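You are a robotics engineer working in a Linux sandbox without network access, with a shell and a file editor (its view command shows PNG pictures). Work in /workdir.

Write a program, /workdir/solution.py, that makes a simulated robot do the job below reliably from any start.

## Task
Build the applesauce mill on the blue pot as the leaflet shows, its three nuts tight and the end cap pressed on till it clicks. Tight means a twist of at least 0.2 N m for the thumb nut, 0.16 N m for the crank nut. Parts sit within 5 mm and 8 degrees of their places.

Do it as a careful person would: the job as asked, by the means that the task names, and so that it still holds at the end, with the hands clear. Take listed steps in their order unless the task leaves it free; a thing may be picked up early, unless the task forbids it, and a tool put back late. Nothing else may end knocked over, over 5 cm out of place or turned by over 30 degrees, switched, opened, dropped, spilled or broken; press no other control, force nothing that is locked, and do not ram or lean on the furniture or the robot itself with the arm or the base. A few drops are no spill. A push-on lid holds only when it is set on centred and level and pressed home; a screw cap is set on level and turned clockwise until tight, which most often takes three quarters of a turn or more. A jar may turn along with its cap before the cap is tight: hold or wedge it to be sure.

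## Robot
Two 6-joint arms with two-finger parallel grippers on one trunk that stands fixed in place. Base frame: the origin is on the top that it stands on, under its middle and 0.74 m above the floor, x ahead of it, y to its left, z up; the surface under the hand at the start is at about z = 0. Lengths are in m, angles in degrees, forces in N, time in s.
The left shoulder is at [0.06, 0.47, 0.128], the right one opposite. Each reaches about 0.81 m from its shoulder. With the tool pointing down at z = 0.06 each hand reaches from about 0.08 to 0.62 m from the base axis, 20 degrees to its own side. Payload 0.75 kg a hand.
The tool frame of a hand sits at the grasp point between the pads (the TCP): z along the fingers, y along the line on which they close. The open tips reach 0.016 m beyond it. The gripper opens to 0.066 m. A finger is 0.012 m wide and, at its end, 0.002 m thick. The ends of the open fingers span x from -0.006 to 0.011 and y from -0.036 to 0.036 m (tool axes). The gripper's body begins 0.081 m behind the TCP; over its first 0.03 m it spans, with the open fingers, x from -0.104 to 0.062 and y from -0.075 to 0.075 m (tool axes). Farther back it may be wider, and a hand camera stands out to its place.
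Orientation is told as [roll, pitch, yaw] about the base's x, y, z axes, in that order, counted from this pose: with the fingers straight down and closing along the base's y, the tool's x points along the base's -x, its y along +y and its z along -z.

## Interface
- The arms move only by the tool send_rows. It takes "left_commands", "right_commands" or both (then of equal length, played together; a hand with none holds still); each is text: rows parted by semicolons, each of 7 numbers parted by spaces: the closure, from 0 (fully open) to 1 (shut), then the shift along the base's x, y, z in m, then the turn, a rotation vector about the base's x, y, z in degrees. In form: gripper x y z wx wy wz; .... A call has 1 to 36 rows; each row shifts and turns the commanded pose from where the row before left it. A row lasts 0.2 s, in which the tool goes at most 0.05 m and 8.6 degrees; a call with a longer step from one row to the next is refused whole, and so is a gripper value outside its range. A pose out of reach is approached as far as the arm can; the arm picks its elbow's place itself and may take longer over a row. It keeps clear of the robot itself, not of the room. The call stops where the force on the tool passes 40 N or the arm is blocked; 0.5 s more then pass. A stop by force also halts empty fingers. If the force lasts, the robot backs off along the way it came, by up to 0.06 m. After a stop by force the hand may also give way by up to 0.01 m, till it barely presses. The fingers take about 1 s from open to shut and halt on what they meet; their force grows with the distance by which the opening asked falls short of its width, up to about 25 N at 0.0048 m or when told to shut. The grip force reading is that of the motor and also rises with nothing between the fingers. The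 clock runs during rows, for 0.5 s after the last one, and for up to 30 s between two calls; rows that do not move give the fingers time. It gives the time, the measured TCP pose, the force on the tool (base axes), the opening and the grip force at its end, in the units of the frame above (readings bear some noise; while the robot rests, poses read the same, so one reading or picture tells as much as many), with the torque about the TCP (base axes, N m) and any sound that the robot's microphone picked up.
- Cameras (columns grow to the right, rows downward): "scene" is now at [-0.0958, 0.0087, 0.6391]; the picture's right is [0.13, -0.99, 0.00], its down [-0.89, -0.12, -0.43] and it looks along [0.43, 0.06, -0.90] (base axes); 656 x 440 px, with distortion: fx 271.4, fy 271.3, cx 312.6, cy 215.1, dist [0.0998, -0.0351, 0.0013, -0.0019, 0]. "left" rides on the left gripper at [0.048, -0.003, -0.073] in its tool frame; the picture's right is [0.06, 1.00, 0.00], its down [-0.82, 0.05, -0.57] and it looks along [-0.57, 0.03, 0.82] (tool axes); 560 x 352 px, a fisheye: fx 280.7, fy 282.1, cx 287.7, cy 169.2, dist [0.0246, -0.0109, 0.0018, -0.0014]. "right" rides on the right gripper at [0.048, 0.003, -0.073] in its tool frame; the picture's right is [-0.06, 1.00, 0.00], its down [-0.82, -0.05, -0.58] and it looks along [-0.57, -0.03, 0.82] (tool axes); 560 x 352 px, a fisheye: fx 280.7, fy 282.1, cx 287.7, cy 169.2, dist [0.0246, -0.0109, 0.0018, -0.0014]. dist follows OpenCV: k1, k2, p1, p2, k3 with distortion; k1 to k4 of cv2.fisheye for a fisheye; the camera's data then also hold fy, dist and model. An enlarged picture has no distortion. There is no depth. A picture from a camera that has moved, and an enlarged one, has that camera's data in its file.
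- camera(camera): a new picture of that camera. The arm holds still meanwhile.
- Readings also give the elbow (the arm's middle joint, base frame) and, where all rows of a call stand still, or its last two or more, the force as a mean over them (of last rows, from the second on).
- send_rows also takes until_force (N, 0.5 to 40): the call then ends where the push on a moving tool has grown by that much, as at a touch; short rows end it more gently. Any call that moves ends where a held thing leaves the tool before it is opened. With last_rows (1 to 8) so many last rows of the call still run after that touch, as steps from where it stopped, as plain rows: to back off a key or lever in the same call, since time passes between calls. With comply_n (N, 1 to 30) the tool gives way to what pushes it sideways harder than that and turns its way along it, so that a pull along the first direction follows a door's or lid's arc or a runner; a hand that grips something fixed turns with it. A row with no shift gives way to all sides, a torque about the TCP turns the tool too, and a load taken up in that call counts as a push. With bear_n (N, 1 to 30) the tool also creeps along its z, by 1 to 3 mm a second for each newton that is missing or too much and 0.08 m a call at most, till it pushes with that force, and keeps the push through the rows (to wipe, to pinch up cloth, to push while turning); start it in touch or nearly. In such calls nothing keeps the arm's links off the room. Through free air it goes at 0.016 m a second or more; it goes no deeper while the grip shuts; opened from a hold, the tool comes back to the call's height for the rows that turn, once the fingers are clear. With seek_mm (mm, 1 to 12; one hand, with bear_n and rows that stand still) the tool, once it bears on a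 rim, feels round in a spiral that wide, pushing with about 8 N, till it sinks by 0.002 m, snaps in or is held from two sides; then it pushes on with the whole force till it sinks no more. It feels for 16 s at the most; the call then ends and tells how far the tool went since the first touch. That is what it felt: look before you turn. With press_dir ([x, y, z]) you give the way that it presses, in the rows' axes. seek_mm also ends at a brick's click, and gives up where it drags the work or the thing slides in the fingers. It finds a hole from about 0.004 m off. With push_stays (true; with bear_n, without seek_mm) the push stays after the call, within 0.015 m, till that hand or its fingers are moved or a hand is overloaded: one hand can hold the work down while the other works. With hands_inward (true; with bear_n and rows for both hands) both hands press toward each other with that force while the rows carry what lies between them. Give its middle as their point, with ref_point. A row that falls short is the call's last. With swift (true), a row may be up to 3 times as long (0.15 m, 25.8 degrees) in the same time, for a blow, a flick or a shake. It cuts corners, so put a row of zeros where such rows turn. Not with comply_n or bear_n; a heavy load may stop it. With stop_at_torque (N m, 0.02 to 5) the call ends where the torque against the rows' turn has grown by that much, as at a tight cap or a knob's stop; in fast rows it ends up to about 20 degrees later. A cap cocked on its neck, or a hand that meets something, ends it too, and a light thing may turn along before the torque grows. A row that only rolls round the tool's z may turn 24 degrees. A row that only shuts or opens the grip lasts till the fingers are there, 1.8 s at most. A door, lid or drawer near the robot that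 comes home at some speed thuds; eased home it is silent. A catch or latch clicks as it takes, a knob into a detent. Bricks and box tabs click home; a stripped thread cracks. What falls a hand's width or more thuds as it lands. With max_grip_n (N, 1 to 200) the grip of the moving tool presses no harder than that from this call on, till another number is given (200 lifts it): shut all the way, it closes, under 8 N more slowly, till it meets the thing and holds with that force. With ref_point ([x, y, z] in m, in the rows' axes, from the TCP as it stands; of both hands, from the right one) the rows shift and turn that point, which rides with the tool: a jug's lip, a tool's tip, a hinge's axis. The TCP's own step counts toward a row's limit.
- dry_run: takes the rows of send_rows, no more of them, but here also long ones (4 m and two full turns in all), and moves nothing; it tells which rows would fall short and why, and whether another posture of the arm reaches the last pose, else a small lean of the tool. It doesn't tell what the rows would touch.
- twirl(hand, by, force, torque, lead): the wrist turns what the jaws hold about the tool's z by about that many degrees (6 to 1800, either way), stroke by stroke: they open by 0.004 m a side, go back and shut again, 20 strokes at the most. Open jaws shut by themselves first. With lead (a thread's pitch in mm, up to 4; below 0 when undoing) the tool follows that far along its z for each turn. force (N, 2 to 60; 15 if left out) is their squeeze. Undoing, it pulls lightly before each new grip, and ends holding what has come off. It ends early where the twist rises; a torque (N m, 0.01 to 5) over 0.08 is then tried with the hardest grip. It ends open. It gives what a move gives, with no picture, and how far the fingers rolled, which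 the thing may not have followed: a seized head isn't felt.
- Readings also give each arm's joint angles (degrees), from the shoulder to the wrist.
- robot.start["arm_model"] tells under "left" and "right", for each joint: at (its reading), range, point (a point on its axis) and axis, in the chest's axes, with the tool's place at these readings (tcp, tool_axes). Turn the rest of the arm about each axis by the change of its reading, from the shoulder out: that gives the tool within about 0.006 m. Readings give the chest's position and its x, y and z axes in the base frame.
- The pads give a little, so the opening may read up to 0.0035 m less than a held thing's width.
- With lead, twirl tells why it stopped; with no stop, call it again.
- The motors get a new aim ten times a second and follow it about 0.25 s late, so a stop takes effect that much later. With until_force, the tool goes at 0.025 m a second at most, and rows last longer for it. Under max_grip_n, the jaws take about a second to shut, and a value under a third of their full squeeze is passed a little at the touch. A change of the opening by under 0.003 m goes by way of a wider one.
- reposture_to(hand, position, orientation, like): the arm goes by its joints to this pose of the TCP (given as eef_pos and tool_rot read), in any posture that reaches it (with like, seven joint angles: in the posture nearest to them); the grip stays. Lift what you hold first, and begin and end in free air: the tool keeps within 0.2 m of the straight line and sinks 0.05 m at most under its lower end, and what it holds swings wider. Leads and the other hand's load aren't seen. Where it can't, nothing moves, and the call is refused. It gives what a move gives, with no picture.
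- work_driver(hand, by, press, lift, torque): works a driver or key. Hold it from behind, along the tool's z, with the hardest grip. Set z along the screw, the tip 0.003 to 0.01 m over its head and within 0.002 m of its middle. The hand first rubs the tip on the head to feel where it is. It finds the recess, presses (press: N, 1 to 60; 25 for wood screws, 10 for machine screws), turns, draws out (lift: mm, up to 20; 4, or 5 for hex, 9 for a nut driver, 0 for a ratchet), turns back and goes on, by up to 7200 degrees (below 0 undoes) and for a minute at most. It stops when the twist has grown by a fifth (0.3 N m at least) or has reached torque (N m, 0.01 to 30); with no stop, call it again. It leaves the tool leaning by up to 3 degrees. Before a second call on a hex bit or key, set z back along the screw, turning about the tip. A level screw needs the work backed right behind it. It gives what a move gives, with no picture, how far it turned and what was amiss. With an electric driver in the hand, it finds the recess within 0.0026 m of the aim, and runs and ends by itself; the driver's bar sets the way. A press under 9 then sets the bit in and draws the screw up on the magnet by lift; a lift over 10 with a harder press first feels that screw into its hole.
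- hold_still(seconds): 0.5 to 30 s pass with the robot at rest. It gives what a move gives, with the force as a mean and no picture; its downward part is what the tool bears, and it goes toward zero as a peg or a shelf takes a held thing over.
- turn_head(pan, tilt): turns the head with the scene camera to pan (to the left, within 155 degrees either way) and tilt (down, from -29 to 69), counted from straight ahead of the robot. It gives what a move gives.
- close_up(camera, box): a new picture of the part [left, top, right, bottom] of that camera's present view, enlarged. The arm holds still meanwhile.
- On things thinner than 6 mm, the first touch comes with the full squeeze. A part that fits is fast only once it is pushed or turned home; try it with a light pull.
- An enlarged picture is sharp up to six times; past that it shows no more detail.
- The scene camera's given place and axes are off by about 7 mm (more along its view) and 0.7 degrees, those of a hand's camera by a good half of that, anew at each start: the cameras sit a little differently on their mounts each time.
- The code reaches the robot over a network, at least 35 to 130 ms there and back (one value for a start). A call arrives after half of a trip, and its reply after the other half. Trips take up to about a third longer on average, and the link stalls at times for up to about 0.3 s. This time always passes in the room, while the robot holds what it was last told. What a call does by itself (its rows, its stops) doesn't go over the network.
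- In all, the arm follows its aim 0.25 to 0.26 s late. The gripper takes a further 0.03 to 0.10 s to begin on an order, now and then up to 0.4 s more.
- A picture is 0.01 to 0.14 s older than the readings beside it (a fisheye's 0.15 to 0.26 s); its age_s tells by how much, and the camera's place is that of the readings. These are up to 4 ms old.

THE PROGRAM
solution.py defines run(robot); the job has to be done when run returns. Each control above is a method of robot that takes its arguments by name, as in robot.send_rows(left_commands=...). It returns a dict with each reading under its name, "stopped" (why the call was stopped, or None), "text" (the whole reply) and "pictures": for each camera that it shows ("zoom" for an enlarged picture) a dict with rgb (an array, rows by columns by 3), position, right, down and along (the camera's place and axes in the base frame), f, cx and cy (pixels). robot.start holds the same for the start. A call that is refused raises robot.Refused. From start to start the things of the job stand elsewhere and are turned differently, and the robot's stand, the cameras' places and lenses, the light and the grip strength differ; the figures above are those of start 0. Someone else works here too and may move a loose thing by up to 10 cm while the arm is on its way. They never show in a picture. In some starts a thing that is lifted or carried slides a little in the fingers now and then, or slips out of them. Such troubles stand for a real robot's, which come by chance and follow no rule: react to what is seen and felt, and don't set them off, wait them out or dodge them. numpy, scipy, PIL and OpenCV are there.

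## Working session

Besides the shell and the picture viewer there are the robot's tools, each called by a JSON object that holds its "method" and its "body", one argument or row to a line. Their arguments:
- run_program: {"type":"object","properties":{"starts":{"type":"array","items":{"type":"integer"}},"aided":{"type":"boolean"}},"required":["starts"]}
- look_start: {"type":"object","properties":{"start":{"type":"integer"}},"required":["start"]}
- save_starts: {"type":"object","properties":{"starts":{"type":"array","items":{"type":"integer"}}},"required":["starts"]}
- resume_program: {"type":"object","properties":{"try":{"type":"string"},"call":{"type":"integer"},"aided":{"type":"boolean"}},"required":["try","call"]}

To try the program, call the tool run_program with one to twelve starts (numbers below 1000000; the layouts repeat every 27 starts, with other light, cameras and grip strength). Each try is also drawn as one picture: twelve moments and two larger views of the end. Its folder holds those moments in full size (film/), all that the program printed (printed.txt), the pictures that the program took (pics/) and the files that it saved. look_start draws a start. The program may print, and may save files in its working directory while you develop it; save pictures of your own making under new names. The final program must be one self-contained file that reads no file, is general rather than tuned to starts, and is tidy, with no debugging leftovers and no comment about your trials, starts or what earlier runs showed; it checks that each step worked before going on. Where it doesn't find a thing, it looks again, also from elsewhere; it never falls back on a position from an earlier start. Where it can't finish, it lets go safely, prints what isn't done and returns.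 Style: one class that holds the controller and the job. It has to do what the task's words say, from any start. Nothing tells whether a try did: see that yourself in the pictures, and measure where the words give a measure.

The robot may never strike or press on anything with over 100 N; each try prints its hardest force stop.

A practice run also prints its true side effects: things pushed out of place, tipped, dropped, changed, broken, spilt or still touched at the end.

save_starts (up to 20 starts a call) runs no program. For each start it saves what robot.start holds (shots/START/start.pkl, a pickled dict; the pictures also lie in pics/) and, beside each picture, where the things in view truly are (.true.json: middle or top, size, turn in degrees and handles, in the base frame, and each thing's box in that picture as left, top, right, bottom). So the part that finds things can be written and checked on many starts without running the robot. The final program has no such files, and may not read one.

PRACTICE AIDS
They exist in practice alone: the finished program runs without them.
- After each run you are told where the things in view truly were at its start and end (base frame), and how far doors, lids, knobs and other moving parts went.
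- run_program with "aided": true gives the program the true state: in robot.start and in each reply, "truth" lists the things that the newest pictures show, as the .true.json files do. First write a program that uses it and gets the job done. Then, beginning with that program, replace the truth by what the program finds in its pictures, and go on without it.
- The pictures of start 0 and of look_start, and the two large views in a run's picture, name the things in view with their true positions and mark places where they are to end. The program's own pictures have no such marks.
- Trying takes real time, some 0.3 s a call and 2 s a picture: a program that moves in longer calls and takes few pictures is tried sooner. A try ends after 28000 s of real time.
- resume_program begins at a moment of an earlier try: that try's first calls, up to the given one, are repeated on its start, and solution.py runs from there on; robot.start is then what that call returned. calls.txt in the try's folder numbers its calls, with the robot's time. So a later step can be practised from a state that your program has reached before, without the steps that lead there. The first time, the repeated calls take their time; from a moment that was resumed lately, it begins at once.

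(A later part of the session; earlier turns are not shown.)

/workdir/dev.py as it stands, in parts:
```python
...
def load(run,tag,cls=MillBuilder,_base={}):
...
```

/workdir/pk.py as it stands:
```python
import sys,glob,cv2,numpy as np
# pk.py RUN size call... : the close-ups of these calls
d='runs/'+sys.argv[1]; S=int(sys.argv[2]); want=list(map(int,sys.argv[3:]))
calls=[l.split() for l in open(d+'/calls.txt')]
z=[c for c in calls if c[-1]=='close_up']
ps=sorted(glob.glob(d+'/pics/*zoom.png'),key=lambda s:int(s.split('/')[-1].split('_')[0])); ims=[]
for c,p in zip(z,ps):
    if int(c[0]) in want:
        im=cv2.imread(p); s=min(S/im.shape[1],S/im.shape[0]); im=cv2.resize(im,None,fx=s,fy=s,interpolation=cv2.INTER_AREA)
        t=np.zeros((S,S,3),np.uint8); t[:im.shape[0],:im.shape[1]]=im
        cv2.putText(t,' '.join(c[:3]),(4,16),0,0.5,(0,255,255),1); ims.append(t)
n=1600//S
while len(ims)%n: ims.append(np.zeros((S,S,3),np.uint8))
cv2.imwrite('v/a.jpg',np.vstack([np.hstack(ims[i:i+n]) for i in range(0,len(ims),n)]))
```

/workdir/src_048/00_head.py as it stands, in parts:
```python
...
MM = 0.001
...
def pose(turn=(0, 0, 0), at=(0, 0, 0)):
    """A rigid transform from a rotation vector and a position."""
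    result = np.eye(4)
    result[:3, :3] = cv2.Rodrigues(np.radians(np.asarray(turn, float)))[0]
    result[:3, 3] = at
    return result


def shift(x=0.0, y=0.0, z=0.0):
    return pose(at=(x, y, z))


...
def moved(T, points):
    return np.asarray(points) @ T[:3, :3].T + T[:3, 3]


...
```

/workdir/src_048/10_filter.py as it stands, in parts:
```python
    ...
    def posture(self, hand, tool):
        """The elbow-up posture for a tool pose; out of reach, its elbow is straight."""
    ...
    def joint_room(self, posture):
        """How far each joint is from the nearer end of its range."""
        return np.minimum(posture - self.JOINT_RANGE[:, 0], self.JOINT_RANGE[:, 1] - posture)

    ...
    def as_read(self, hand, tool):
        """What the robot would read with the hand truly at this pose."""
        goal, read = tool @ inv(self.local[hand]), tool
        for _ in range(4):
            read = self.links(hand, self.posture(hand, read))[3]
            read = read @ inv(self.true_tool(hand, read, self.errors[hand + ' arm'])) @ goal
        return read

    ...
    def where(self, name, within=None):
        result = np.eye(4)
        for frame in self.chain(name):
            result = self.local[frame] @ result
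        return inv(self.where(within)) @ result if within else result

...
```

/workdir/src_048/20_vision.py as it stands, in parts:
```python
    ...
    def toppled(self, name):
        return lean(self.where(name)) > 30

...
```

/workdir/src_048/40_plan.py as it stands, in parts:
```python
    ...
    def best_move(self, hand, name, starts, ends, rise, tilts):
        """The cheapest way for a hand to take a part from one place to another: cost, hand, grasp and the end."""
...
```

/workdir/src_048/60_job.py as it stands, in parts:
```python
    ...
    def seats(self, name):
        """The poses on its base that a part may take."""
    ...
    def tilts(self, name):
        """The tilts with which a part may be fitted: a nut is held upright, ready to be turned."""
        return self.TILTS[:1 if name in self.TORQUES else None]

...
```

View /workdir/v/a.jpg

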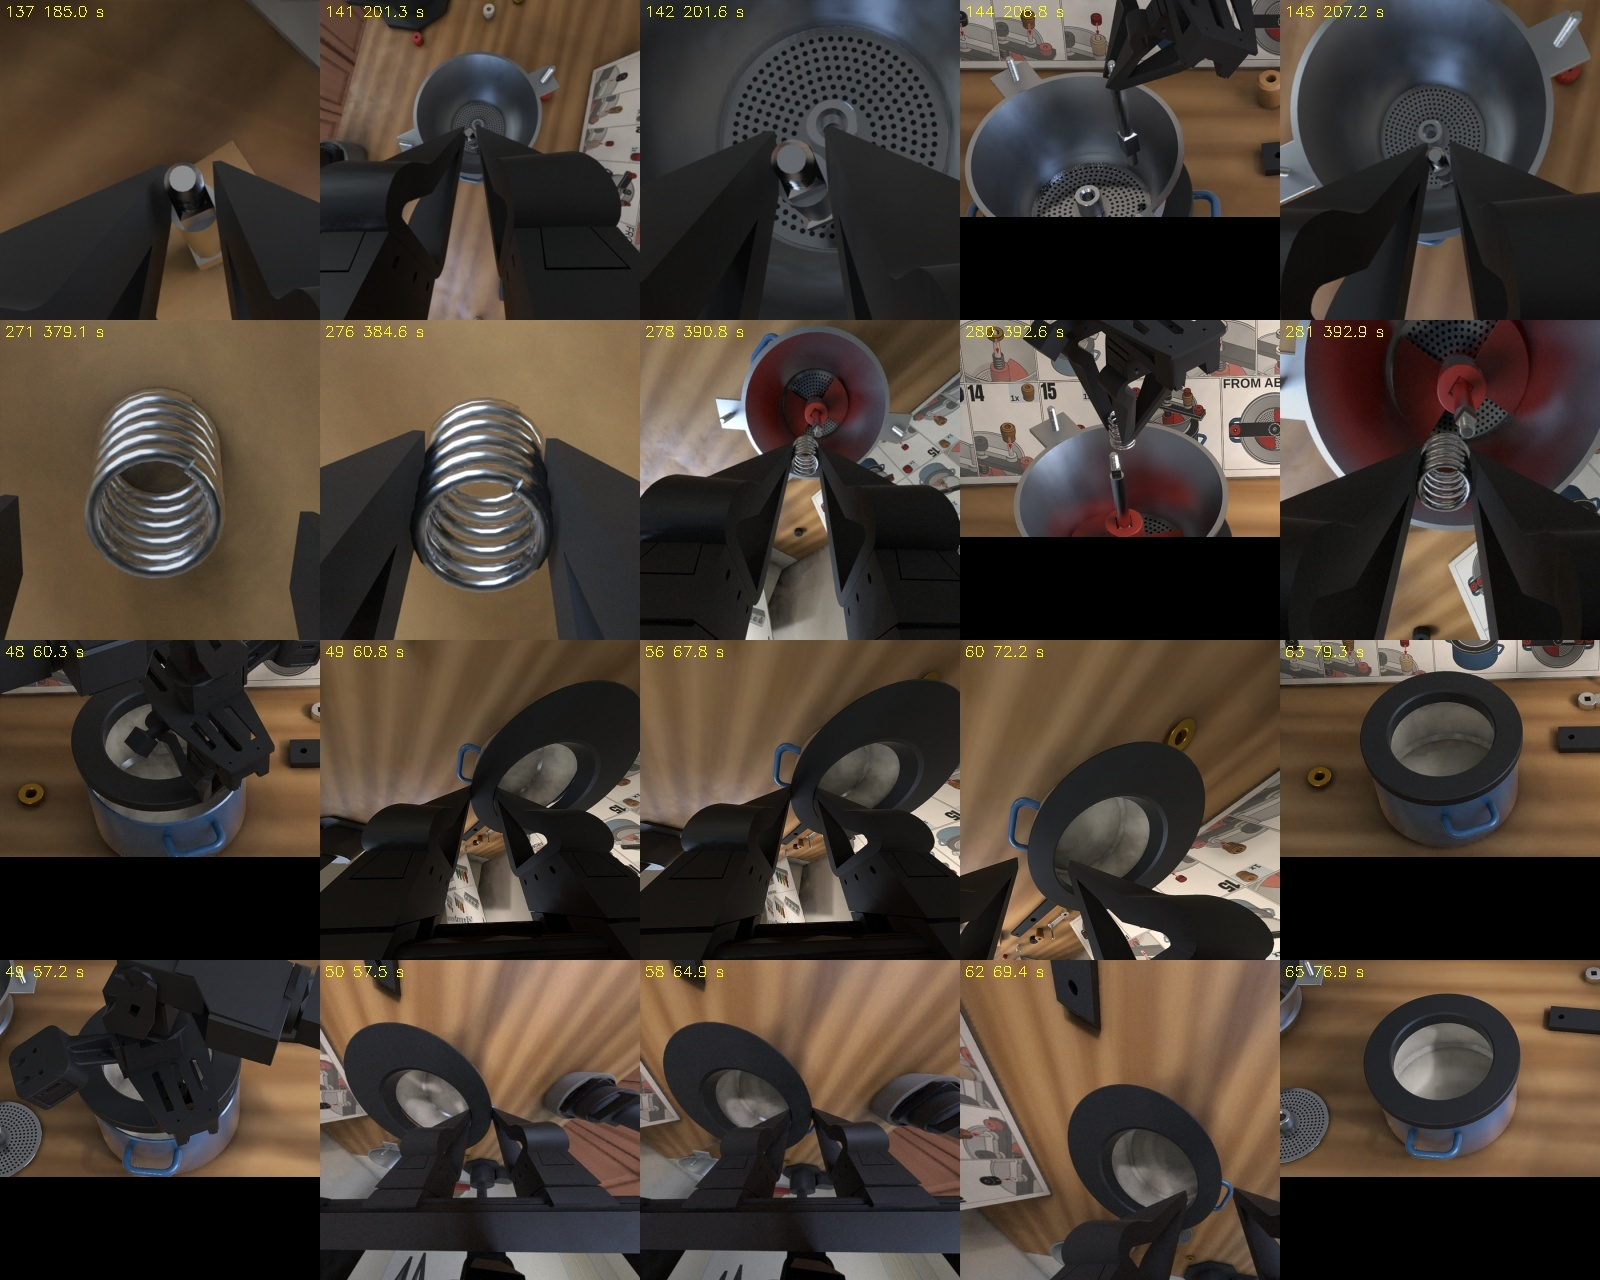

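```bash
cd /workdir; cat build.sh; cat dev.py; cat sm.py; cat stash.sh; ls *.py | tr '\n' ' '; sed -n 125,148p src/50_search.py; sed -n 205,289p src/50_search.py
```

```text
#!/bin/sh
cd /workdir && cat src/*.py > mill.py && python3 -c "import mill"
import sys,pickle,time,os; sys.path.insert(0,'/workdir')
from mill import *
np.set_printoptions(precision=2,suppress=True,linewidth=200)
NAMES={'enamel pot':'pot','pot collar':'collar','mill bowl':'bowl','sieve disc':'sieve','spindle':'spindle','spindle holder':'holder','sweep paddle':'paddle','spring':'spring','thrust washer':'washer','bridge bar':'bar','bearing bush':'bush','crank':'crank','wooden grip':'grip','thumb nut':'first thumb nut','crank nut':'crank nut','end cap':'cap'}
def truth_poses(truth):
    out={}
    for t in truth:
        n=NAMES.get(t['name'])
        if not n: continue
        if n in out: n='second thumb nut'
        T=shift(*t['centre'][:2],t['foot_top_z'][0])@spin(t['yaw'])
        out[n]=T@shift(-.0301) if n=='crank' else T
    return out
def overlay(m,pic,founds,label=''):
    im=cv2.cvtColor(np.clip(pic['rgb']*min(3,235/np.percentile(pic['rgb'],99)),0,255).astype(np.uint8),cv2.COLOR_RGB2BGR)
    for i,(n,f) in enumerate(founds):
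        if f is None: continue
        for p,s in zip(f['pixels'],f['support']):
            cv2.circle(im,(int(round(p[0]*8)),int(round(p[1]*8))),6,(0,255,0) if s>.4 else (255,0,255),-1,cv2.LINE_AA,3)
        t='%s q%.2f s%.1f'%(n,f['quality'],f['surprise'])
        cv2.putText(im,t,(4,34+16*i),0,.5,(0,0,0),3); cv2.putText(im,t,(4,34+16*i),0,.5,(0,255,255),1)
    cv2.putText(im,label,(4,16),0,.5,(0,0,0),3); cv2.putText(im,label,(4,16),0,.5,(255,255,255),1)
    return im

class Counted:
    def __init__(self,robot,owner,n=0): self._r=robot; self._o=owner; self.n=n; self.start=robot.start; self.Refused=robot.Refused; self.truth={}; self.seen={}; self.t=0; self.wall={}
    def __getattr__(self,k):
        f=getattr(self._r,k)
        def g(**kw):
            t=time.time(); r=f(**kw); self.n+=1; self.wall[k]=self.wall.get(k,0)+time.time()-t
            if r.get('truth'): self.truth=r['truth']
            for t in self.truth:
                o=self.seen.get((t['name'],0,0,0)); n=NAMES.get(t['name'])
                if o and n and norm(np.subtract(o['centre'],t['centre']))>.006 and max(t['foot_top_z'][0],o['foot_top_z'][0])<.002 and self._o.parent.get(n) not in('left','right'): self._o.log('MOVED',n,o['centre'],t['centre'],t['tilt'])
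                self.seen[t['name'],*np.round(t['centre'],2)*('thumb' in t['name'])]=t
            self.t=r.get('time_s',self.t)
            if k not in('camera','close_up','dry_run'):
                extra=[l for l in r['text'].split('\n') if l and not l.startswith(('left_','right_','time_s','chest','head pan','truth','left joints allow','right joints allow','stops so far'))]
                extra=[l for l in extra if not l.startswith(('Done','All '))or len(l)>40]
                if r['stopped'] or extra: self._o.log('   TEXT',k,r['stopped'],extra)
            return r
        return g
class Dev(MillBuilder):
    def __init__(self,robot,state=None):
        self.f=open('log.txt','w',buffering=1); self.pic=None; os.makedirs('ov',exist_ok=True); os.makedirs('st',exist_ok=True); self.t0=time.time(); self.watching=None; self.ctx={}
        if state:
            st=pickle.load(open('/workdir/runs/'+state,'rb'))
            class R: start=pickle.load(open('/workdir/shots/0/start.pkl','rb'))
            super().__init__(R); self.robot=Counted(robot,self,st.pop('n')); self.__dict__.update(st)
        else: super().__init__(Counted(robot,self))
    def log(self,*a): print('%d %.0f'%(self.robot.n,self.robot.t),*a,file=self.f)
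    def state(self,but=()): return dict({k:v for k,v in self.__dict__.items() if k not in ('f','pic','fs','tiles','first_tiles','robot','skins','body','finger','t0','random',*but)},n=self.robot.n)
    def save(self,tag,**ctx):
        self.ctx=ctx; pickle.dump(self.state(),open('st/%s.pkl'%tag.replace(' ','_'),'wb')); self.log('SAVE',tag,'wall %.0f'%(time.time()-self.t0))
    def flush(self):
        if self.pic is not None:
            cv2.imwrite('ov/%04d.jpg'%self.pic['n'],overlay(self,self.pic,self.fs,'%d %s'%(self.pic['n'],self.pic['camera'])))
            self.log(' PIC',self.pic['n'],self.pic['camera'][:5],'; '.join('%s q%.2f s%.1f n%d'%(n,f['quality'],f['surprise'],len(f['pixels'])) for n,f in self.fs if f))
        self.pic=None
    def take(self,camera,points=None):
        self.flush(); self.pic=super().take(camera,points); self.fs=[]
        if self.pic:
            self.pic['n']=self.robot.n
            pickle.dump(dict(self.state(('lens','unknown')),pic={k:(cv2.imencode('.jpg',v,[1,97])[1] if k=='rgb' else v) for k,v in self.pic.items() if k!='smooth'}),open('st/p%04d.pkl'%self.robot.n,'wb'))
        return self.pic
    def fit(self,*a,**k):
        f=super().fit(*a,**k); self.tried=getattr(self,'tried',[])[-3:]+[f]; return f
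    def learn(self,name,within,information,pull):
        self.used=next((f for f in getattr(self,'tried',[]) if f and f['information'] is information),None); super().learn(name,within,information,pull)
    def measure(self,pic,name,*a,**k):
        self.tried=[]; self.used=None; r=super().measure(pic,name,*a,**k); f=self.used or (self.tried or [None])[0]
        self.fs.append((name+('' if r else '!')+('*' if self.used and f is not self.tried[0] else ''),f)); self.tried=[]; self.used=None; return r
    def look(self,*a,**k):
        r=super().look(*a,**k); self.flush(); self.off(); return r
    def off(self,*a):
        if self.watching: self.log('    off',self.offset(self.watching),*a)
    def follow(self,hand,tools,*a,**k):
        pre=(self.aim[hand].copy(),self.posture(hand,self.read[hand]),[self.posture(hand,self.as_read(hand,t)) for t in tools],self.droop[hand].copy())
        r=super().follow(hand,tools,*a,**k)
        pickle.dump((self.robot.n,hand,*pre,self.aim[hand].copy(),self.posture(hand,self.read[hand]),(a or [k.get('free',True)])[0],self.held(hand),r[hand+'_ft_force'],r[hand+'_ft_torque']),open('moves.pkl','ab'))
        if tools: self.log('  mv',hand[0],len(tools),'err',(step_between(tools[-1],self.where(hand))[:3]*1e3).round(1),'lead',self.lead(hand).round(1),'F',r[hand+'_ft_force'],'op',r[hand+'_opening'],*(['off',self.offset(self.watching).round(1)] if self.watching else []))
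        return r
    def show_truth(self,names):
        for t in self.robot.truth:
            n=NAMES.get(t['name'])
            if n in names or (n and 'thumb' in n and 'second thumb nut' in names): self.log('TRUE',n,t['centre'],'yaw',t['yaw'],'tilt',t['tilt'],t['foot_top_z'],'| est',(self.where(n)[:3,3]*1e3).round(1),'yaw %.1f tilt %.1f'%(bearing(self.where(n)[:,0]),lean(self.where(n))))
    def pick(self,hand,name,grasp):
        self.log('PICK',name,hand,'tilt %.0f'%(180-lean(grasp))); super().pick(hand,name,grasp)
        self.log('HELD',name,step_between(inv(grasp),self.where(name,hand))*[1e3,1e3,1e3,1,1,1],self.opening[hand])
    def insert(self,hand,name,*a):
        if self.watching!=name: self.save('held '+name,hand=hand,name=name)
        self.watching=name; return super().insert(hand,name,*a)
    def roll(self,hand,angle,pace):
        t=super().roll(hand,angle,pace); self.log('  roll %.0f to %.0f T %.2f'%(angle,self.aim[hand][5],t),'lead',self.lead(hand).round(1),self.opening[hand],self.rel()); return t
    def rel(self):
        n=getattr(self,'nut',None)
        if not n: return ''
        Y={t['name']:t for t in self.robot.truth}; c=[t for t in self.robot.truth if t['name']==n.replace('first ','').replace('second ','')]
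        b=Y.get('spindle' if n=='crank nut' else 'mill bowl')
        if not (c and b): return ''
        t=min(c,key=lambda t:norm(self.where(n)[:2,3]-t['centre'][:2])); a=t['yaw']-b['yaw']; a0=self.nut0.setdefault(n,a)
        return 'rel %d base %d'%((a0-a)%360,b['yaw'])+(' play %d tilt %d'%(wrapped(Y['crank']['yaw']-b['yaw'],90),Y['crank']['tilt']) if n=='crank nut' else '')
    def tighten(self,name):
        self.save('tighten '+name); self.nut=name; self.nut0=getattr(self,'nut0',{}); super().tighten(name); self.log('DONE tight',name); self.show_truth(self.mill())
    def revolve(self,name,heading,tol):
        self.save('revolve '+name); self.log('REVOLVE',name,round(self.heading(name)),round(heading)); super().revolve(name,heading,tol)
    def line_up(self,*a):
        self.log('LINE',a[1],round(a[2],1)); return super().line_up(*a)
    def add_part(self,name):
        self.save('before '+name); super().add_part(name)
    def inspect(self,name,*a,**k):
        try: super().inspect(name,*a,**k)
        finally: self.watching=None
        self.show_truth(self.mill())
    def review(self):
        b={n:self.where(n) for n in self.things()}; t=time.time(); super().review(); self.flush()
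        self.log('REVIEW','%.0fs'%(time.time()-t),[(n,((self.where(n)-T)[:2,3]*1e3).round()) for n,T in b.items() if norm((self.where(n)-T)[:2,3])>.004])
    def stir(self,*a):
        r=super().stir(*a); self.log('STIR',r); return r
    def survey(self):
        super().survey(); self.check_survey()
    def report(self,problem):
        import traceback; self.flush(); self.watching=None; self.log('MISHAP',repr(problem)); self.save('mishap %d'%self.robot.n); traceback.print_exc(file=self.f)
        self.mishaps=getattr(self,'mishaps',0)+1
        if self.mishaps>9: raise SystemExit
    def secure_cap(self):
        self.save('press'); super().secure_cap(); self.log('DONE click'); self.show_truth(self.mill())
    def refind(self,picture,name,frame,*a,**k):
        b=self.local[frame]; t=time.time(); super().refind(picture,name,frame,*a,**k)
        if time.time()-t>.7 or b is not self.local[frame]: self.log('REFIND',name,(untwist(inv(b)@self.local[frame])*[1e3,1e3,1e3,57,57,57])[[0,1,5]].round(),'%.1fs'%(time.time()-t))
    def claim(self,camera,name,guess):
        self.tried=[]; r=super().claim(camera,name,guess); f=max(filter(None,self.tried[-2 if name=='crank' else -1:]),key=lambda f:f['quality'],default=None)
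        self.log('CLAIM',name,guess[:2,3],r,f and 'q%.2f c%.2f'%(f['quality'],self.miscolour(self.pic,name,f['pose'])))
        self.fs.append((name+('' if r else '!'),f)); self.flush(); return r
    def check_survey(self):
        TP=truth_poses(list(self.robot.seen.values())); bad=[]
        for n,T in TP.items():
            if n not in self.local: bad.append(n+' MISSING'); continue
            e=min(norm((self.where(n)-X)[:2,3]) for k,X in TP.items() if k[-9:]==n[-9:]); p=self.PARTS[n].period if n in self.PARTS else 180*(n=='pot')
            a=abs(wrapped(bearing(T[:,0])-bearing(self.where(n)[:,0]),p)) if p else 0
            if e>.02 or a>8: bad.append('%s %.0fmm %.0fdeg'%(n,e*1e3,a))
        self.log('SURVEY',bad,[self.where(n)[:2,3] if n in self.local else None for n in self.SOUGHT[:2]],'wall %.0f'%(time.time()-self.t0))
        r=self.relief()[0]; im=np.dstack([np.clip(r*800+80,0,255)*(r>=0)]*3); im[...,2]+=self.unknown*3000; cv2.imwrite('map.png',im.clip(0,255).astype(np.uint8)[300:70:-1,430:70:-1])
    def aided_start(self):
        import json
        for h in self.HANDS: self.learn_mount(h)
        for h in self.HANDS: self.park(h)
        self.note(self.robot.turn_head(pan=4,tilt=57)); p=self.take('scene camera')
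        self.add_frame('scene camera',None,self.given_pose(p),spread((6,6,10),.7))
        TP=truth_poses(self.robot.truth); TP['holder']=TP['spindle']@shift(z=-.005)
        from t_plan import LF
        S=int(os.getcwd().split('start')[-1].split('_')[0])
        for n,T in TP.items(): self.add_frame(n,None,T,spread((4,4,.2),(.3,.3,3 if n not in self.PARTS or self.PARTS[n].period else .1)))
        self.add_frame('leaflet',None,shift(*LF[S%27]),spread((15,15,1),(.5,1,1)))
        for n in ('pot','collar','bowl','bar','leaflet'): self.look('scene camera',n,.03,self.near(n,.15))

def load(run,tag,cls=MillBuilder,_base={}):
    import glob
    st=pickle.load(open(glob.glob('/workdir/runs/%s*/st/%s.pkl'%(run,tag if isinstance(tag,str) else 'p%04d'%tag))[0],'rb'))
    if not _base:
        class R: start=pickle.load(open('/workdir/shots/0/start.pkl','rb'))
        _base.update(MillBuilder(R).__dict__)
    m=cls.__new__(cls); m.__dict__.update(_base); m.__dict__.update(st)
    if 'pic' in st:
        m.pic['rgb']=cv2.imdecode(m.pic['rgb'],1); m.pic['smooth']=cv2.GaussianBlur(m.pic['rgb'].astype(np.float32),(0,0),.8)
    return m
import sys,glob,re
for d in sorted(glob.glob('/workdir/runs/%s*'%sys.argv[1])):
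    out=[];last=None;cnt=0
    for l in open(d+'/log.txt'):
        w=l.split(None,3)
        if not l[0].isdigit() or len(w)<4: continue
        k,r=w[2],w[3].strip().replace('first thumb nut','tn1').replace('second thumb nut','tn2')
        if k=='LINE':
            n,h=r.rsplit(' ',1)
            if last==n: cnt+=1
            else: last,cnt,first=n,1,w[0]
            if cnt>1+(n in('washer','bush')):
                t='%s %s x%d@%s'%(first,n,cnt,h)
                if out and out[-1].startswith(first+' '+n+' x'): out[-1]=t
                else: out.append(t)
        elif k=='SURVEY' and (not r.startswith('[]') or w[0]!='35'): out.append(w[0]+' SURVEY '+r.split('[array')[0].split('[None')[0])
        elif k in('MISHAP','MOVED','STIR') or k=='REVIEW' and '[]' not in r: out.append(w[0]+' '+k[:3]+' '+r.replace('RuntimeError','')[:90])
        elif k=='TEXT' and 'left the tool' not in r: out.append(w[0]+' '+re.sub(r'send_rows None|hand out of reach, approached as far as the arm can','',r)[:110])
    print(d.split('/')[-1],'; '.join(out))
#!/bin/sh
# moves the bulky folders of all runs out of /workdir
for d in /workdir/runs/*/; do for s in st ov pics; do
  if [ -d $d$s ] && [ ! -L $d$s ]; then t=/tmp/big/$(basename $d); mkdir -p $t; mv $d$s $t/; ln -s $t/$s $d$s; fi
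done; done
an1.py an2.py an3.py an4.py armerr.py armfit.py around.py base.py ctr.py ctr2.py dev.py drop.py e1.py e2.py ed.py ex.py fing.py full.py geo.py last.py mem.py mill.py mill_037.py mill_046.py mill_048.py mont.py ov.py pk.py play.py plot.py roll_head.py shapes.py sm.py solution.py svs.py t1.py t2.py t_col.py t_gr.py t_lf.py t_ortho.py t_plan.py t_q.py t_scan.py t_shape.py t_vis.py vis.py         elif name == 'holder' and 'spindle' not in self.local:
            self.expect_spindle()
        return True

    def expect_spindle(self):
        self.add_frame('spindle', 'holder', shift(z=0.005), spread((0.4, 0.4, 0.2), (0.7, 0.7, 5)))

    def search(self, pictures, names):
        """Finds those of the things that are not known yet and that the pictures show."""
        camera, least = pictures[0]['camera'], 0.2 - 0.05 * self.setbacks
        for name in [name for name in names if name not in self.local]:
            guesses = [(score - self.staleness(name, T), T) for p in pictures for score, T in self.scan(p, name)]
            guesses = [guess for guess in guesses if guess[0] > least]
            tried = []
            for _, T in sorted(guesses, key=lambda g: (sum(norm(g[1][:2, 3] - p) < 0.015 for p in self.misses), -g[0])):
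                if len(tried) == 3 + self.setbacks:
                    break
                points = moved(T, self.skins[name][::len(self.skins[name]) // 60 + 1])
                if (all(norm(points.mean(0) - middle) > 0.012 for middle in tried)
                        and self.in_sight(points, camera).mean() > 0.25 and self.vacant(name, T)):
                    tried.append(points.mean(0))
                    if self.claim(camera, name, T):
                        break

        if not views:
            raise Mishap('no hand can look at the table')
        return max(views, key=lambda view: view[0])[1:]

    def hunt(self, names, looks):
        """Looks for missing things with the hands' cameras, first in hidden places and where they were last."""
        (x0, y0), (x1, y1) = self.TABLE
        places = np.mgrid[x0 + 0.03:x1 - 0.02:0.015, y0 + 0.05:y1 - 0.02:0.015, 0.003:0.004].reshape(3, -1).T
        places = places[self.relief()[1][self.cells(places)] < 0]
        hope = np.where(self.in_sight(places, 'scene camera'), 0.03, 1)
        for name in set(names) & set(self.origin):
            hope[norm((places - self.origin[name][:3, 3])[:, :2], axis=1) < 0.13] *= 40
        for _ in range(looks):
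            if all(name in self.local for name in names):
                break
            hand, tool, seen = self.viewpoint(places, hope)
            hope[seen] *= 0.02
            self.use(hand)
            self.open_to(hand, self.WIDEST)
            self.travel(hand, tool)
            camera = self.where(hand + ' camera')
            self.search([self.take(hand + ' camera', moved(camera, [(x - 0.36, -0.65, 1), (x + 0.36, 0.1, 1)]))
                         for x in (-0.5, 0, 0.5)], names)

    def lose(self, name):
        """Notes that a thing is not where it was believed to be."""
        name = 'holder' if self.parent[name] == 'holder' and name not in self.origin else name
        self.origin[name] = self.where(name)
        self.misses.append(self.origin[name][:2, 3])
        self.forget(name)

    def review(self):
        """Looks whether the things on the table still stand where they were, and finds those that were moved."""
        tiles, camera = self.table_tiles(), 'scene camera'
        loose = [name for name in self.SOUGHT[2:] if name in self.local and not self.parent[name]]
        for name in [name for name in loose if name != 'pot' or self.mill() == ['pot']]:
            fits = [self.fit(tile, name, self.where(name, camera), self.doubt(name, camera)) for tile in tiles]
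            if max((fit['quality'] for fit in fits if fit), default=1) < 0.45:
                before = dict(self.local), self.cov.copy()
                self.forget(name)
                self.search(tiles, [name])
                if name not in self.local:
                    self.local, self.cov = before

    def locate(self, name):
        """Finds a missing thing: near where it was last, anywhere on the table, or at last from close by."""
        if name == 'spindle' and 'holder' not in self.local:
            return self.locate('holder')
        self.park_both()
        tiles = self.table_tiles()
        if name == 'spindle':
            self.expect_spindle()
            picture = self.take('scene camera', self.around(name, 0.04))
            on_top = [shift(x, y, 0.015) for x, y in itertools.product(np.arange(-0.024, 0.025, 0.008), repeat=2)]
            self.refind(picture, name, name, on_top, spread((3, 3, 0), (0, 0, 15)))
            if not self.measure(picture, name, roomy=True):
                self.forget(name)
        if name in self.origin and name not in self.local:
            corners = np.array(list(itertools.product((-0.13, 0.13), (-0.13, 0.13), [0])))
            picture = self.take('scene camera', corners + self.origin[name][:3, 3] * (1, 1, 0))
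            if picture:
                self.search([picture], [name])
        self.search(tiles, [name])
        self.hunt([name], 12)
        if name not in self.local:
            raise Mishap(f'the {name} is nowhere to be seen')

    def survey(self):
        """Gets the arms out of the way and finds all that is on the table."""
        for hand in self.HANDS:
            self.reset_aim(hand)
            self.learn_mount(hand)
            self.park(hand)
        self.note(self.robot.turn_head(pan=0, tilt=57))
        self.lens['scene camera'] = self.take('scene camera')
        self.add_frame('scene camera', None, self.given_pose(self.lens['scene camera']), spread((6, 6, 10), 0.7))
        self.search([self.take('scene camera', [(0.7, 2, 0.6), (0, -2, 0)])], self.SOUGHT[:2])
        tiles = self.table_tiles()
        self.search(tiles, self.SOUGHT[2:])
        self.chart_clutter(tiles)
        if not all(name in self.local for name in self.SOUGHT[2:]):
            self.hunt(self.SOUGHT[2:], 8)
            self.chart_clutter(tiles)
        self.first_tiles = self.tiles
        self.home = {name: self.where(name) for name in self.TOPPLED if name in self.local}
```

```bash
cd /workdir && cat full.py; cat drop.py; ls -d runs/0*/st/before_spindle.pkl | wc -l; cat > rm_.py <<'E'
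from dev import *
import glob
done=set()
for f in sorted(glob.glob('runs/0*/st/before_spindle.pkl'),reverse=True):
    run=f.split('/')[1]; S=int(run.split('start')[1].split('_')[0])
    if S%27 in done: continue
    try: m=load(run,'before_spindle')
    except Exception as e: continue
    if 'spindle' not in m.local or m.toppled('spindle') or m.parent['spindle']!='holder': continue
    done.add(S%27); m.setbacks=0; m.bumps=[]; m.clears_base=lambda *a:True
    name='spindle'; part=m.PARTS[name]; ends=[m.where(part.base)@s for s in m.seats(name)]; out=[]
    for h in m.HANDS:
        cost,hand,grasp,end=m.best_move(h,name,[m.where(name)],ends,(part.entry+12)*MM,m.tilts(name))
        if cost==np.inf: out.append((cost,h+' -')); continue
        def ok(a):
            g=grasp@shift(*m.PAD)@pose((0,a,0))@shift(*-m.PAD)
            room=m.joint_room(m.posture(h,m.as_read(h,end@shift(z=.02)@g))); return room[2]>=-13 and room[3:].min()>=-2
        lo=next((a for a in range(0,-40,-1) if not ok(a)),-40); hi=next((a for a in range(40) if not ok(a)),40)
        t=np.degrees(np.arctan2(-grasp[2,0],-grasp[2,2]))
        out.append((cost,'%s c%.0f tilt %.0f z%.0f piv %d..%d post %s'%(h,cost,t,1e3*moved(grasp,m.PAD)[2],lo,hi,m.posture(h,end@grasp).round())))
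    out.sort(); print(S,S%27,m.where('pot')[:2,3],m.where(name)[:2,3],out[0][1],'|',out[1][1][:22],flush=True)
E
timeout 500 python3 rm_.py
```

```text
import sys; sys.path.insert(0,'/workdir')
from dev import *
def run(robot):
    Dev(robot).build()
import sys; sys.path.insert(0,'/workdir')
from dev import *
class Drop(Dev):
    def tr(self,tag,name):
        self.take('scene camera'); r=None
        for t in self.robot.truth:
            if NAMES.get(t['name'])==name:
                r=t; self.log('TR',tag,name,t['centre'],'yaw',t['yaw'],'tilt',t['tilt'],*([(self.middle(name)[:2,3]).round(3).tolist(),'lean %.0f top to %.0f'%(lean(self.where(name)),bearing(self.where(name)[:,2]))] if name in self.local else []))
        return r
    def hunt(self,names,looks): return super().hunt(names,min(looks,3) if len(names)==1 else looks)
    def slip(self,name,rng,tip):
        T=self.where(name)
        _,hand,grasp,_=min((self.best_move(h,name,[T],[T],.05,self.TILTS) for h in self.HANDS),key=lambda m:m[0])
        self.pick(hand,name,grasp); tool=self.where(hand)
        if tip:
            relief=self.relief(); tool=self.raised(hand,tool,.06)
            goals=[stepped(tool,np.r_[0,0,0,50*spin(a)[:3,0]]) for a in (rng.uniform(0,360,8) if name!='crank' else self.heading(name)+np.array([0,180]))]
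            goal=min(goals,key=lambda g:self.strain(hand,g,.03,0,relief)>40)
            way=self.line(self.where(hand),tool,.02)+self.line(tool,goal,.02)
        else:
            d=unit((self.where('pot')-tool)[:2,3])*rng.uniform(0,.03)
            way=self.line(tool,self.raised(hand,shift(*d)@tool,tool[2,3]+rng.uniform(.02,.1)),.02)
        self.follow(hand,way)
        self.open_to(hand,self.opening[hand]+.006); self.lose(name); self.send(hand,[],rest=5)
        self.recover(); return self.tr('fell',name)
    def right(self,name):
        if name not in self.local: self.locate(name)
        self.tr('found',name)
        for i in range(3):
            if self.toppled(name):
                self.stand_up(name); self.park_both(); self.tr('moved',name)
    def attempt(self,f,name):
        self.bumps=[]; self.mishaps=0
        for self.setbacks in (1,2,3):
            try:
                if self.setbacks>1: self.recover()
                f(name); return True
            except Exception as e: self.report(e)
        self.persist(self.recover,True); return False
def run(robot):
    m=Drop(robot); S=int(os.getcwd().split('start')[-1].split('_')[0]); rng=np.random.default_rng(S)
    m.persist(m.survey)
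    for name in ['spring',['crank','grip'][S%2]]:
        try: m.setbacks=0; t=m.slip(name,rng,S%4>0)
        except Exception as e: m.report(e); m.persist(m.recover); continue
        m.log('RESULT',name,m.attempt(m.right,name))
    for name in ('collar','bowl','sieve'): m.persist(m.add_part,name)
    try: m.setbacks=0; m.slip('spindle',rng,False)
    except Exception as e: m.report(e); m.persist(m.recover)
    m.log('RESULT','spindle',m.attempt(m.add_part,'spindle')); m.tr('end','spindle')
25
371 20 [0.38 0.07] [ 0.59 -0.24] right c9 tilt 30 z72 piv -30..9 post [60. 48. 41. -4. 61.  7.] | left -
370 19 [0.34 0.14] [ 0.55 -0.19] right c23 tilt 45 z72 piv -17..14 post [64. 47. 50.  6. 39. -8.] | left -
368 17 [0.32 0.07] [ 0.46 -0.34] right c6 tilt 15 z72 piv -40..3 post [64. 53. 28. -1. 84.  2.] | left -
367 16 [0.25 0.06] [ 0.48 -0.28] right c2 tilt 15 z72 piv -40..11 post [70. 43. 46. -1. 76. -0.] | left -
365 14 [0.34 0.08] [ 0.37 -0.29] right c10 tilt 30 z72 piv -28..12 post [62. 44. 48.  2. 58. -3.] | left -
364 13 [0.26 0.08] [ 0.39 -0.31] right c3 tilt 15 z72 piv -40..6 post [71. 49. 35. -0. 81. -0.] | left -
363 12 [0.27 0.07] [ 0.42 -0.36] right c3 tilt 15 z72 piv -40..7 post [68. 48. 36.  1. 80. -7.] | left -
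362 11 [0.37 0.13] [ 0.55 -0.27] right c22 tilt -40 z72 piv -8..40 post [  68.   52.   38.  -19.   54. -150.] | left -
361 10 [0.34 0.09] [ 0.55 -0.27] right c9 tilt 30 z72 piv -29..10 post [63. 47. 43.  1. 60. -3.] | left -
360 9 [0.28 0.05] [ 0.41 -0.31] right c3 tilt 15 z72 piv -40..9 post [66. 45. 41.  2. 78. -7.] | left -
```

```bash
cd /workdir && python3 pk.py 048_start372 800 177 179 180 189; sed -n 66,82p src/50_search.py; grep -n "def look" -A42 src/20_vision.py; grep -n "def leeway" -A22 src/20_vision.py; grep -n "def things" -A4 src/*.py
```

```text
            ways += itertools.product(range(0, 360, step), self.TOPPLED.get(name, ()))
        return [spin(turn) @ self.resting(name, angle) for turn, angle in ways]

    def vacant(self, name, T):
        """Whether a thing could rest at this pose, on the table and clear of all else. The spindle may lean on it."""
        points, (height, share) = moved(T, self.skins[name][::5]), (0.008, 0.05) if name == 'spindle' else (0.03, 0.15)
        low = [moved(self.where(other), self.skins[other]) for other in self.things() if other != name]
        low = np.vstack([np.zeros((1, 3)), *[p[p[:, 2] < height] for p in low]])
        on_table = (np.clip(points[:, :2], *self.TABLE) == points[:, :2]).all(1).mean() > 0.1
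        return on_table and (KDTree(low).query(points, distance_upper_bound=0.004)[0] < 1).mean() < share

    def forget(self, name):
        for other in [other for other in self.things() if name in self.chain(other)]:
            del self.local[other]

    def best_turn(self, picture, name, T):
        """The turn about its own axis with which a thing at pose T in the camera's frame matches the picture best."""
326:    def look(self, camera, name, margin=0.012, landmarks=()):
327-        """Takes a picture of a thing and measures the landmarks and the thing in it. Tells which of them are there."""
328-        picture = self.take(camera, self.around(name, margin))
329-        names, there = [n for n in landmarks if n != name] + [name], {}
330-        for n in names:
331-            if picture and n in ('bar', 'crank') and n in self.mill():
332-                turns = [spin(a - self.PARTS[n].period / 2) for a in range(0, self.PARTS[n].period, 9)]
333-                self.refind(picture, n, self.parent[n], turns, spread((2, 2, 0), (0, 0, 4)))
334-            elif picture and n in ('bar', 'crank') and n == name:
335-                slides = [shift(x) for x in np.arange(-0.1, 0.101, 0.01)]
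336-                self.refind(picture, n, n, slides, spread((5, 2, 0), (0, 0, 2)), poor=0.75)
337-            roomy = n == name or (n == 'crank' and name in ('grip', 'cap'))
338-            there[n] = picture and self.measure(picture, n, roomy)
339-        if there[name] is False and camera == f'{self.parent[name]} camera':
340-            there[name] = self.regain(camera, name)
341-        if there[name] is False and camera != 'scene camera':
342-            # In a wider view, ribs and coils that the model lacks matter less.
343-            picture = self.take(camera, self.around(name, margin + 0.05))
344-            there[name] = bool(self.measure(picture, name, roomy=True, least=0.52))
345-        return there
274:    def leeway(self, name):
275-        """How far a thing may have moved unnoticed, in the fingers or where it stands."""
276-        if self.parent[name] in self.HANDS:
277-            pivot = adjoint(inv(self.local[name]) @ shift(*self.PAD))
278-            return pivot @ spread((4, 0.3, 4), (2, 8, 2)) @ pivot.T
279-        turn = 8 if name not in self.PARTS or self.PARTS[name].period or self.toppled(name) else 0
280-        return spread((2, 2, 3), (2, 2, turn)) if self.parent[name] else self.level(name, (6, 6, 0), (0, 0, turn))
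281-
282-    def toppled(self, name):
283-        return lean(self.where(name)) > 30
284-
285-    def middle(self, name):
286-        """The place on the table under a thing's middle."""
287-        return shift(*moved(self.where(name), self.skins[name].mean(0))[:2])
288-
289-    def level(self, name, mm, degrees):
290-        """The covariance of a thing's pose from standard deviations in the base's axes."""
291-        axes = adjoint(inv(self.where(name)) @ self.middle(name))
292-        return axes @ spread(mm, degrees) @ axes.T
293-
294-    def around(self, name, radius=0.012):
295-        """Points round a thing, with a margin."""
296-        points = moved(self.where(name), self.skins[name][::7])
src/20_vision.py:8:    def things(self):
src/20_vision.py-9-        return [name for name in self.SHAPES if name in self.local]
src/20_vision.py-10-
src/20_vision.py-11-    @staticmethod
src/20_vision.py-12-    def outline(shape, eye, gap):
```

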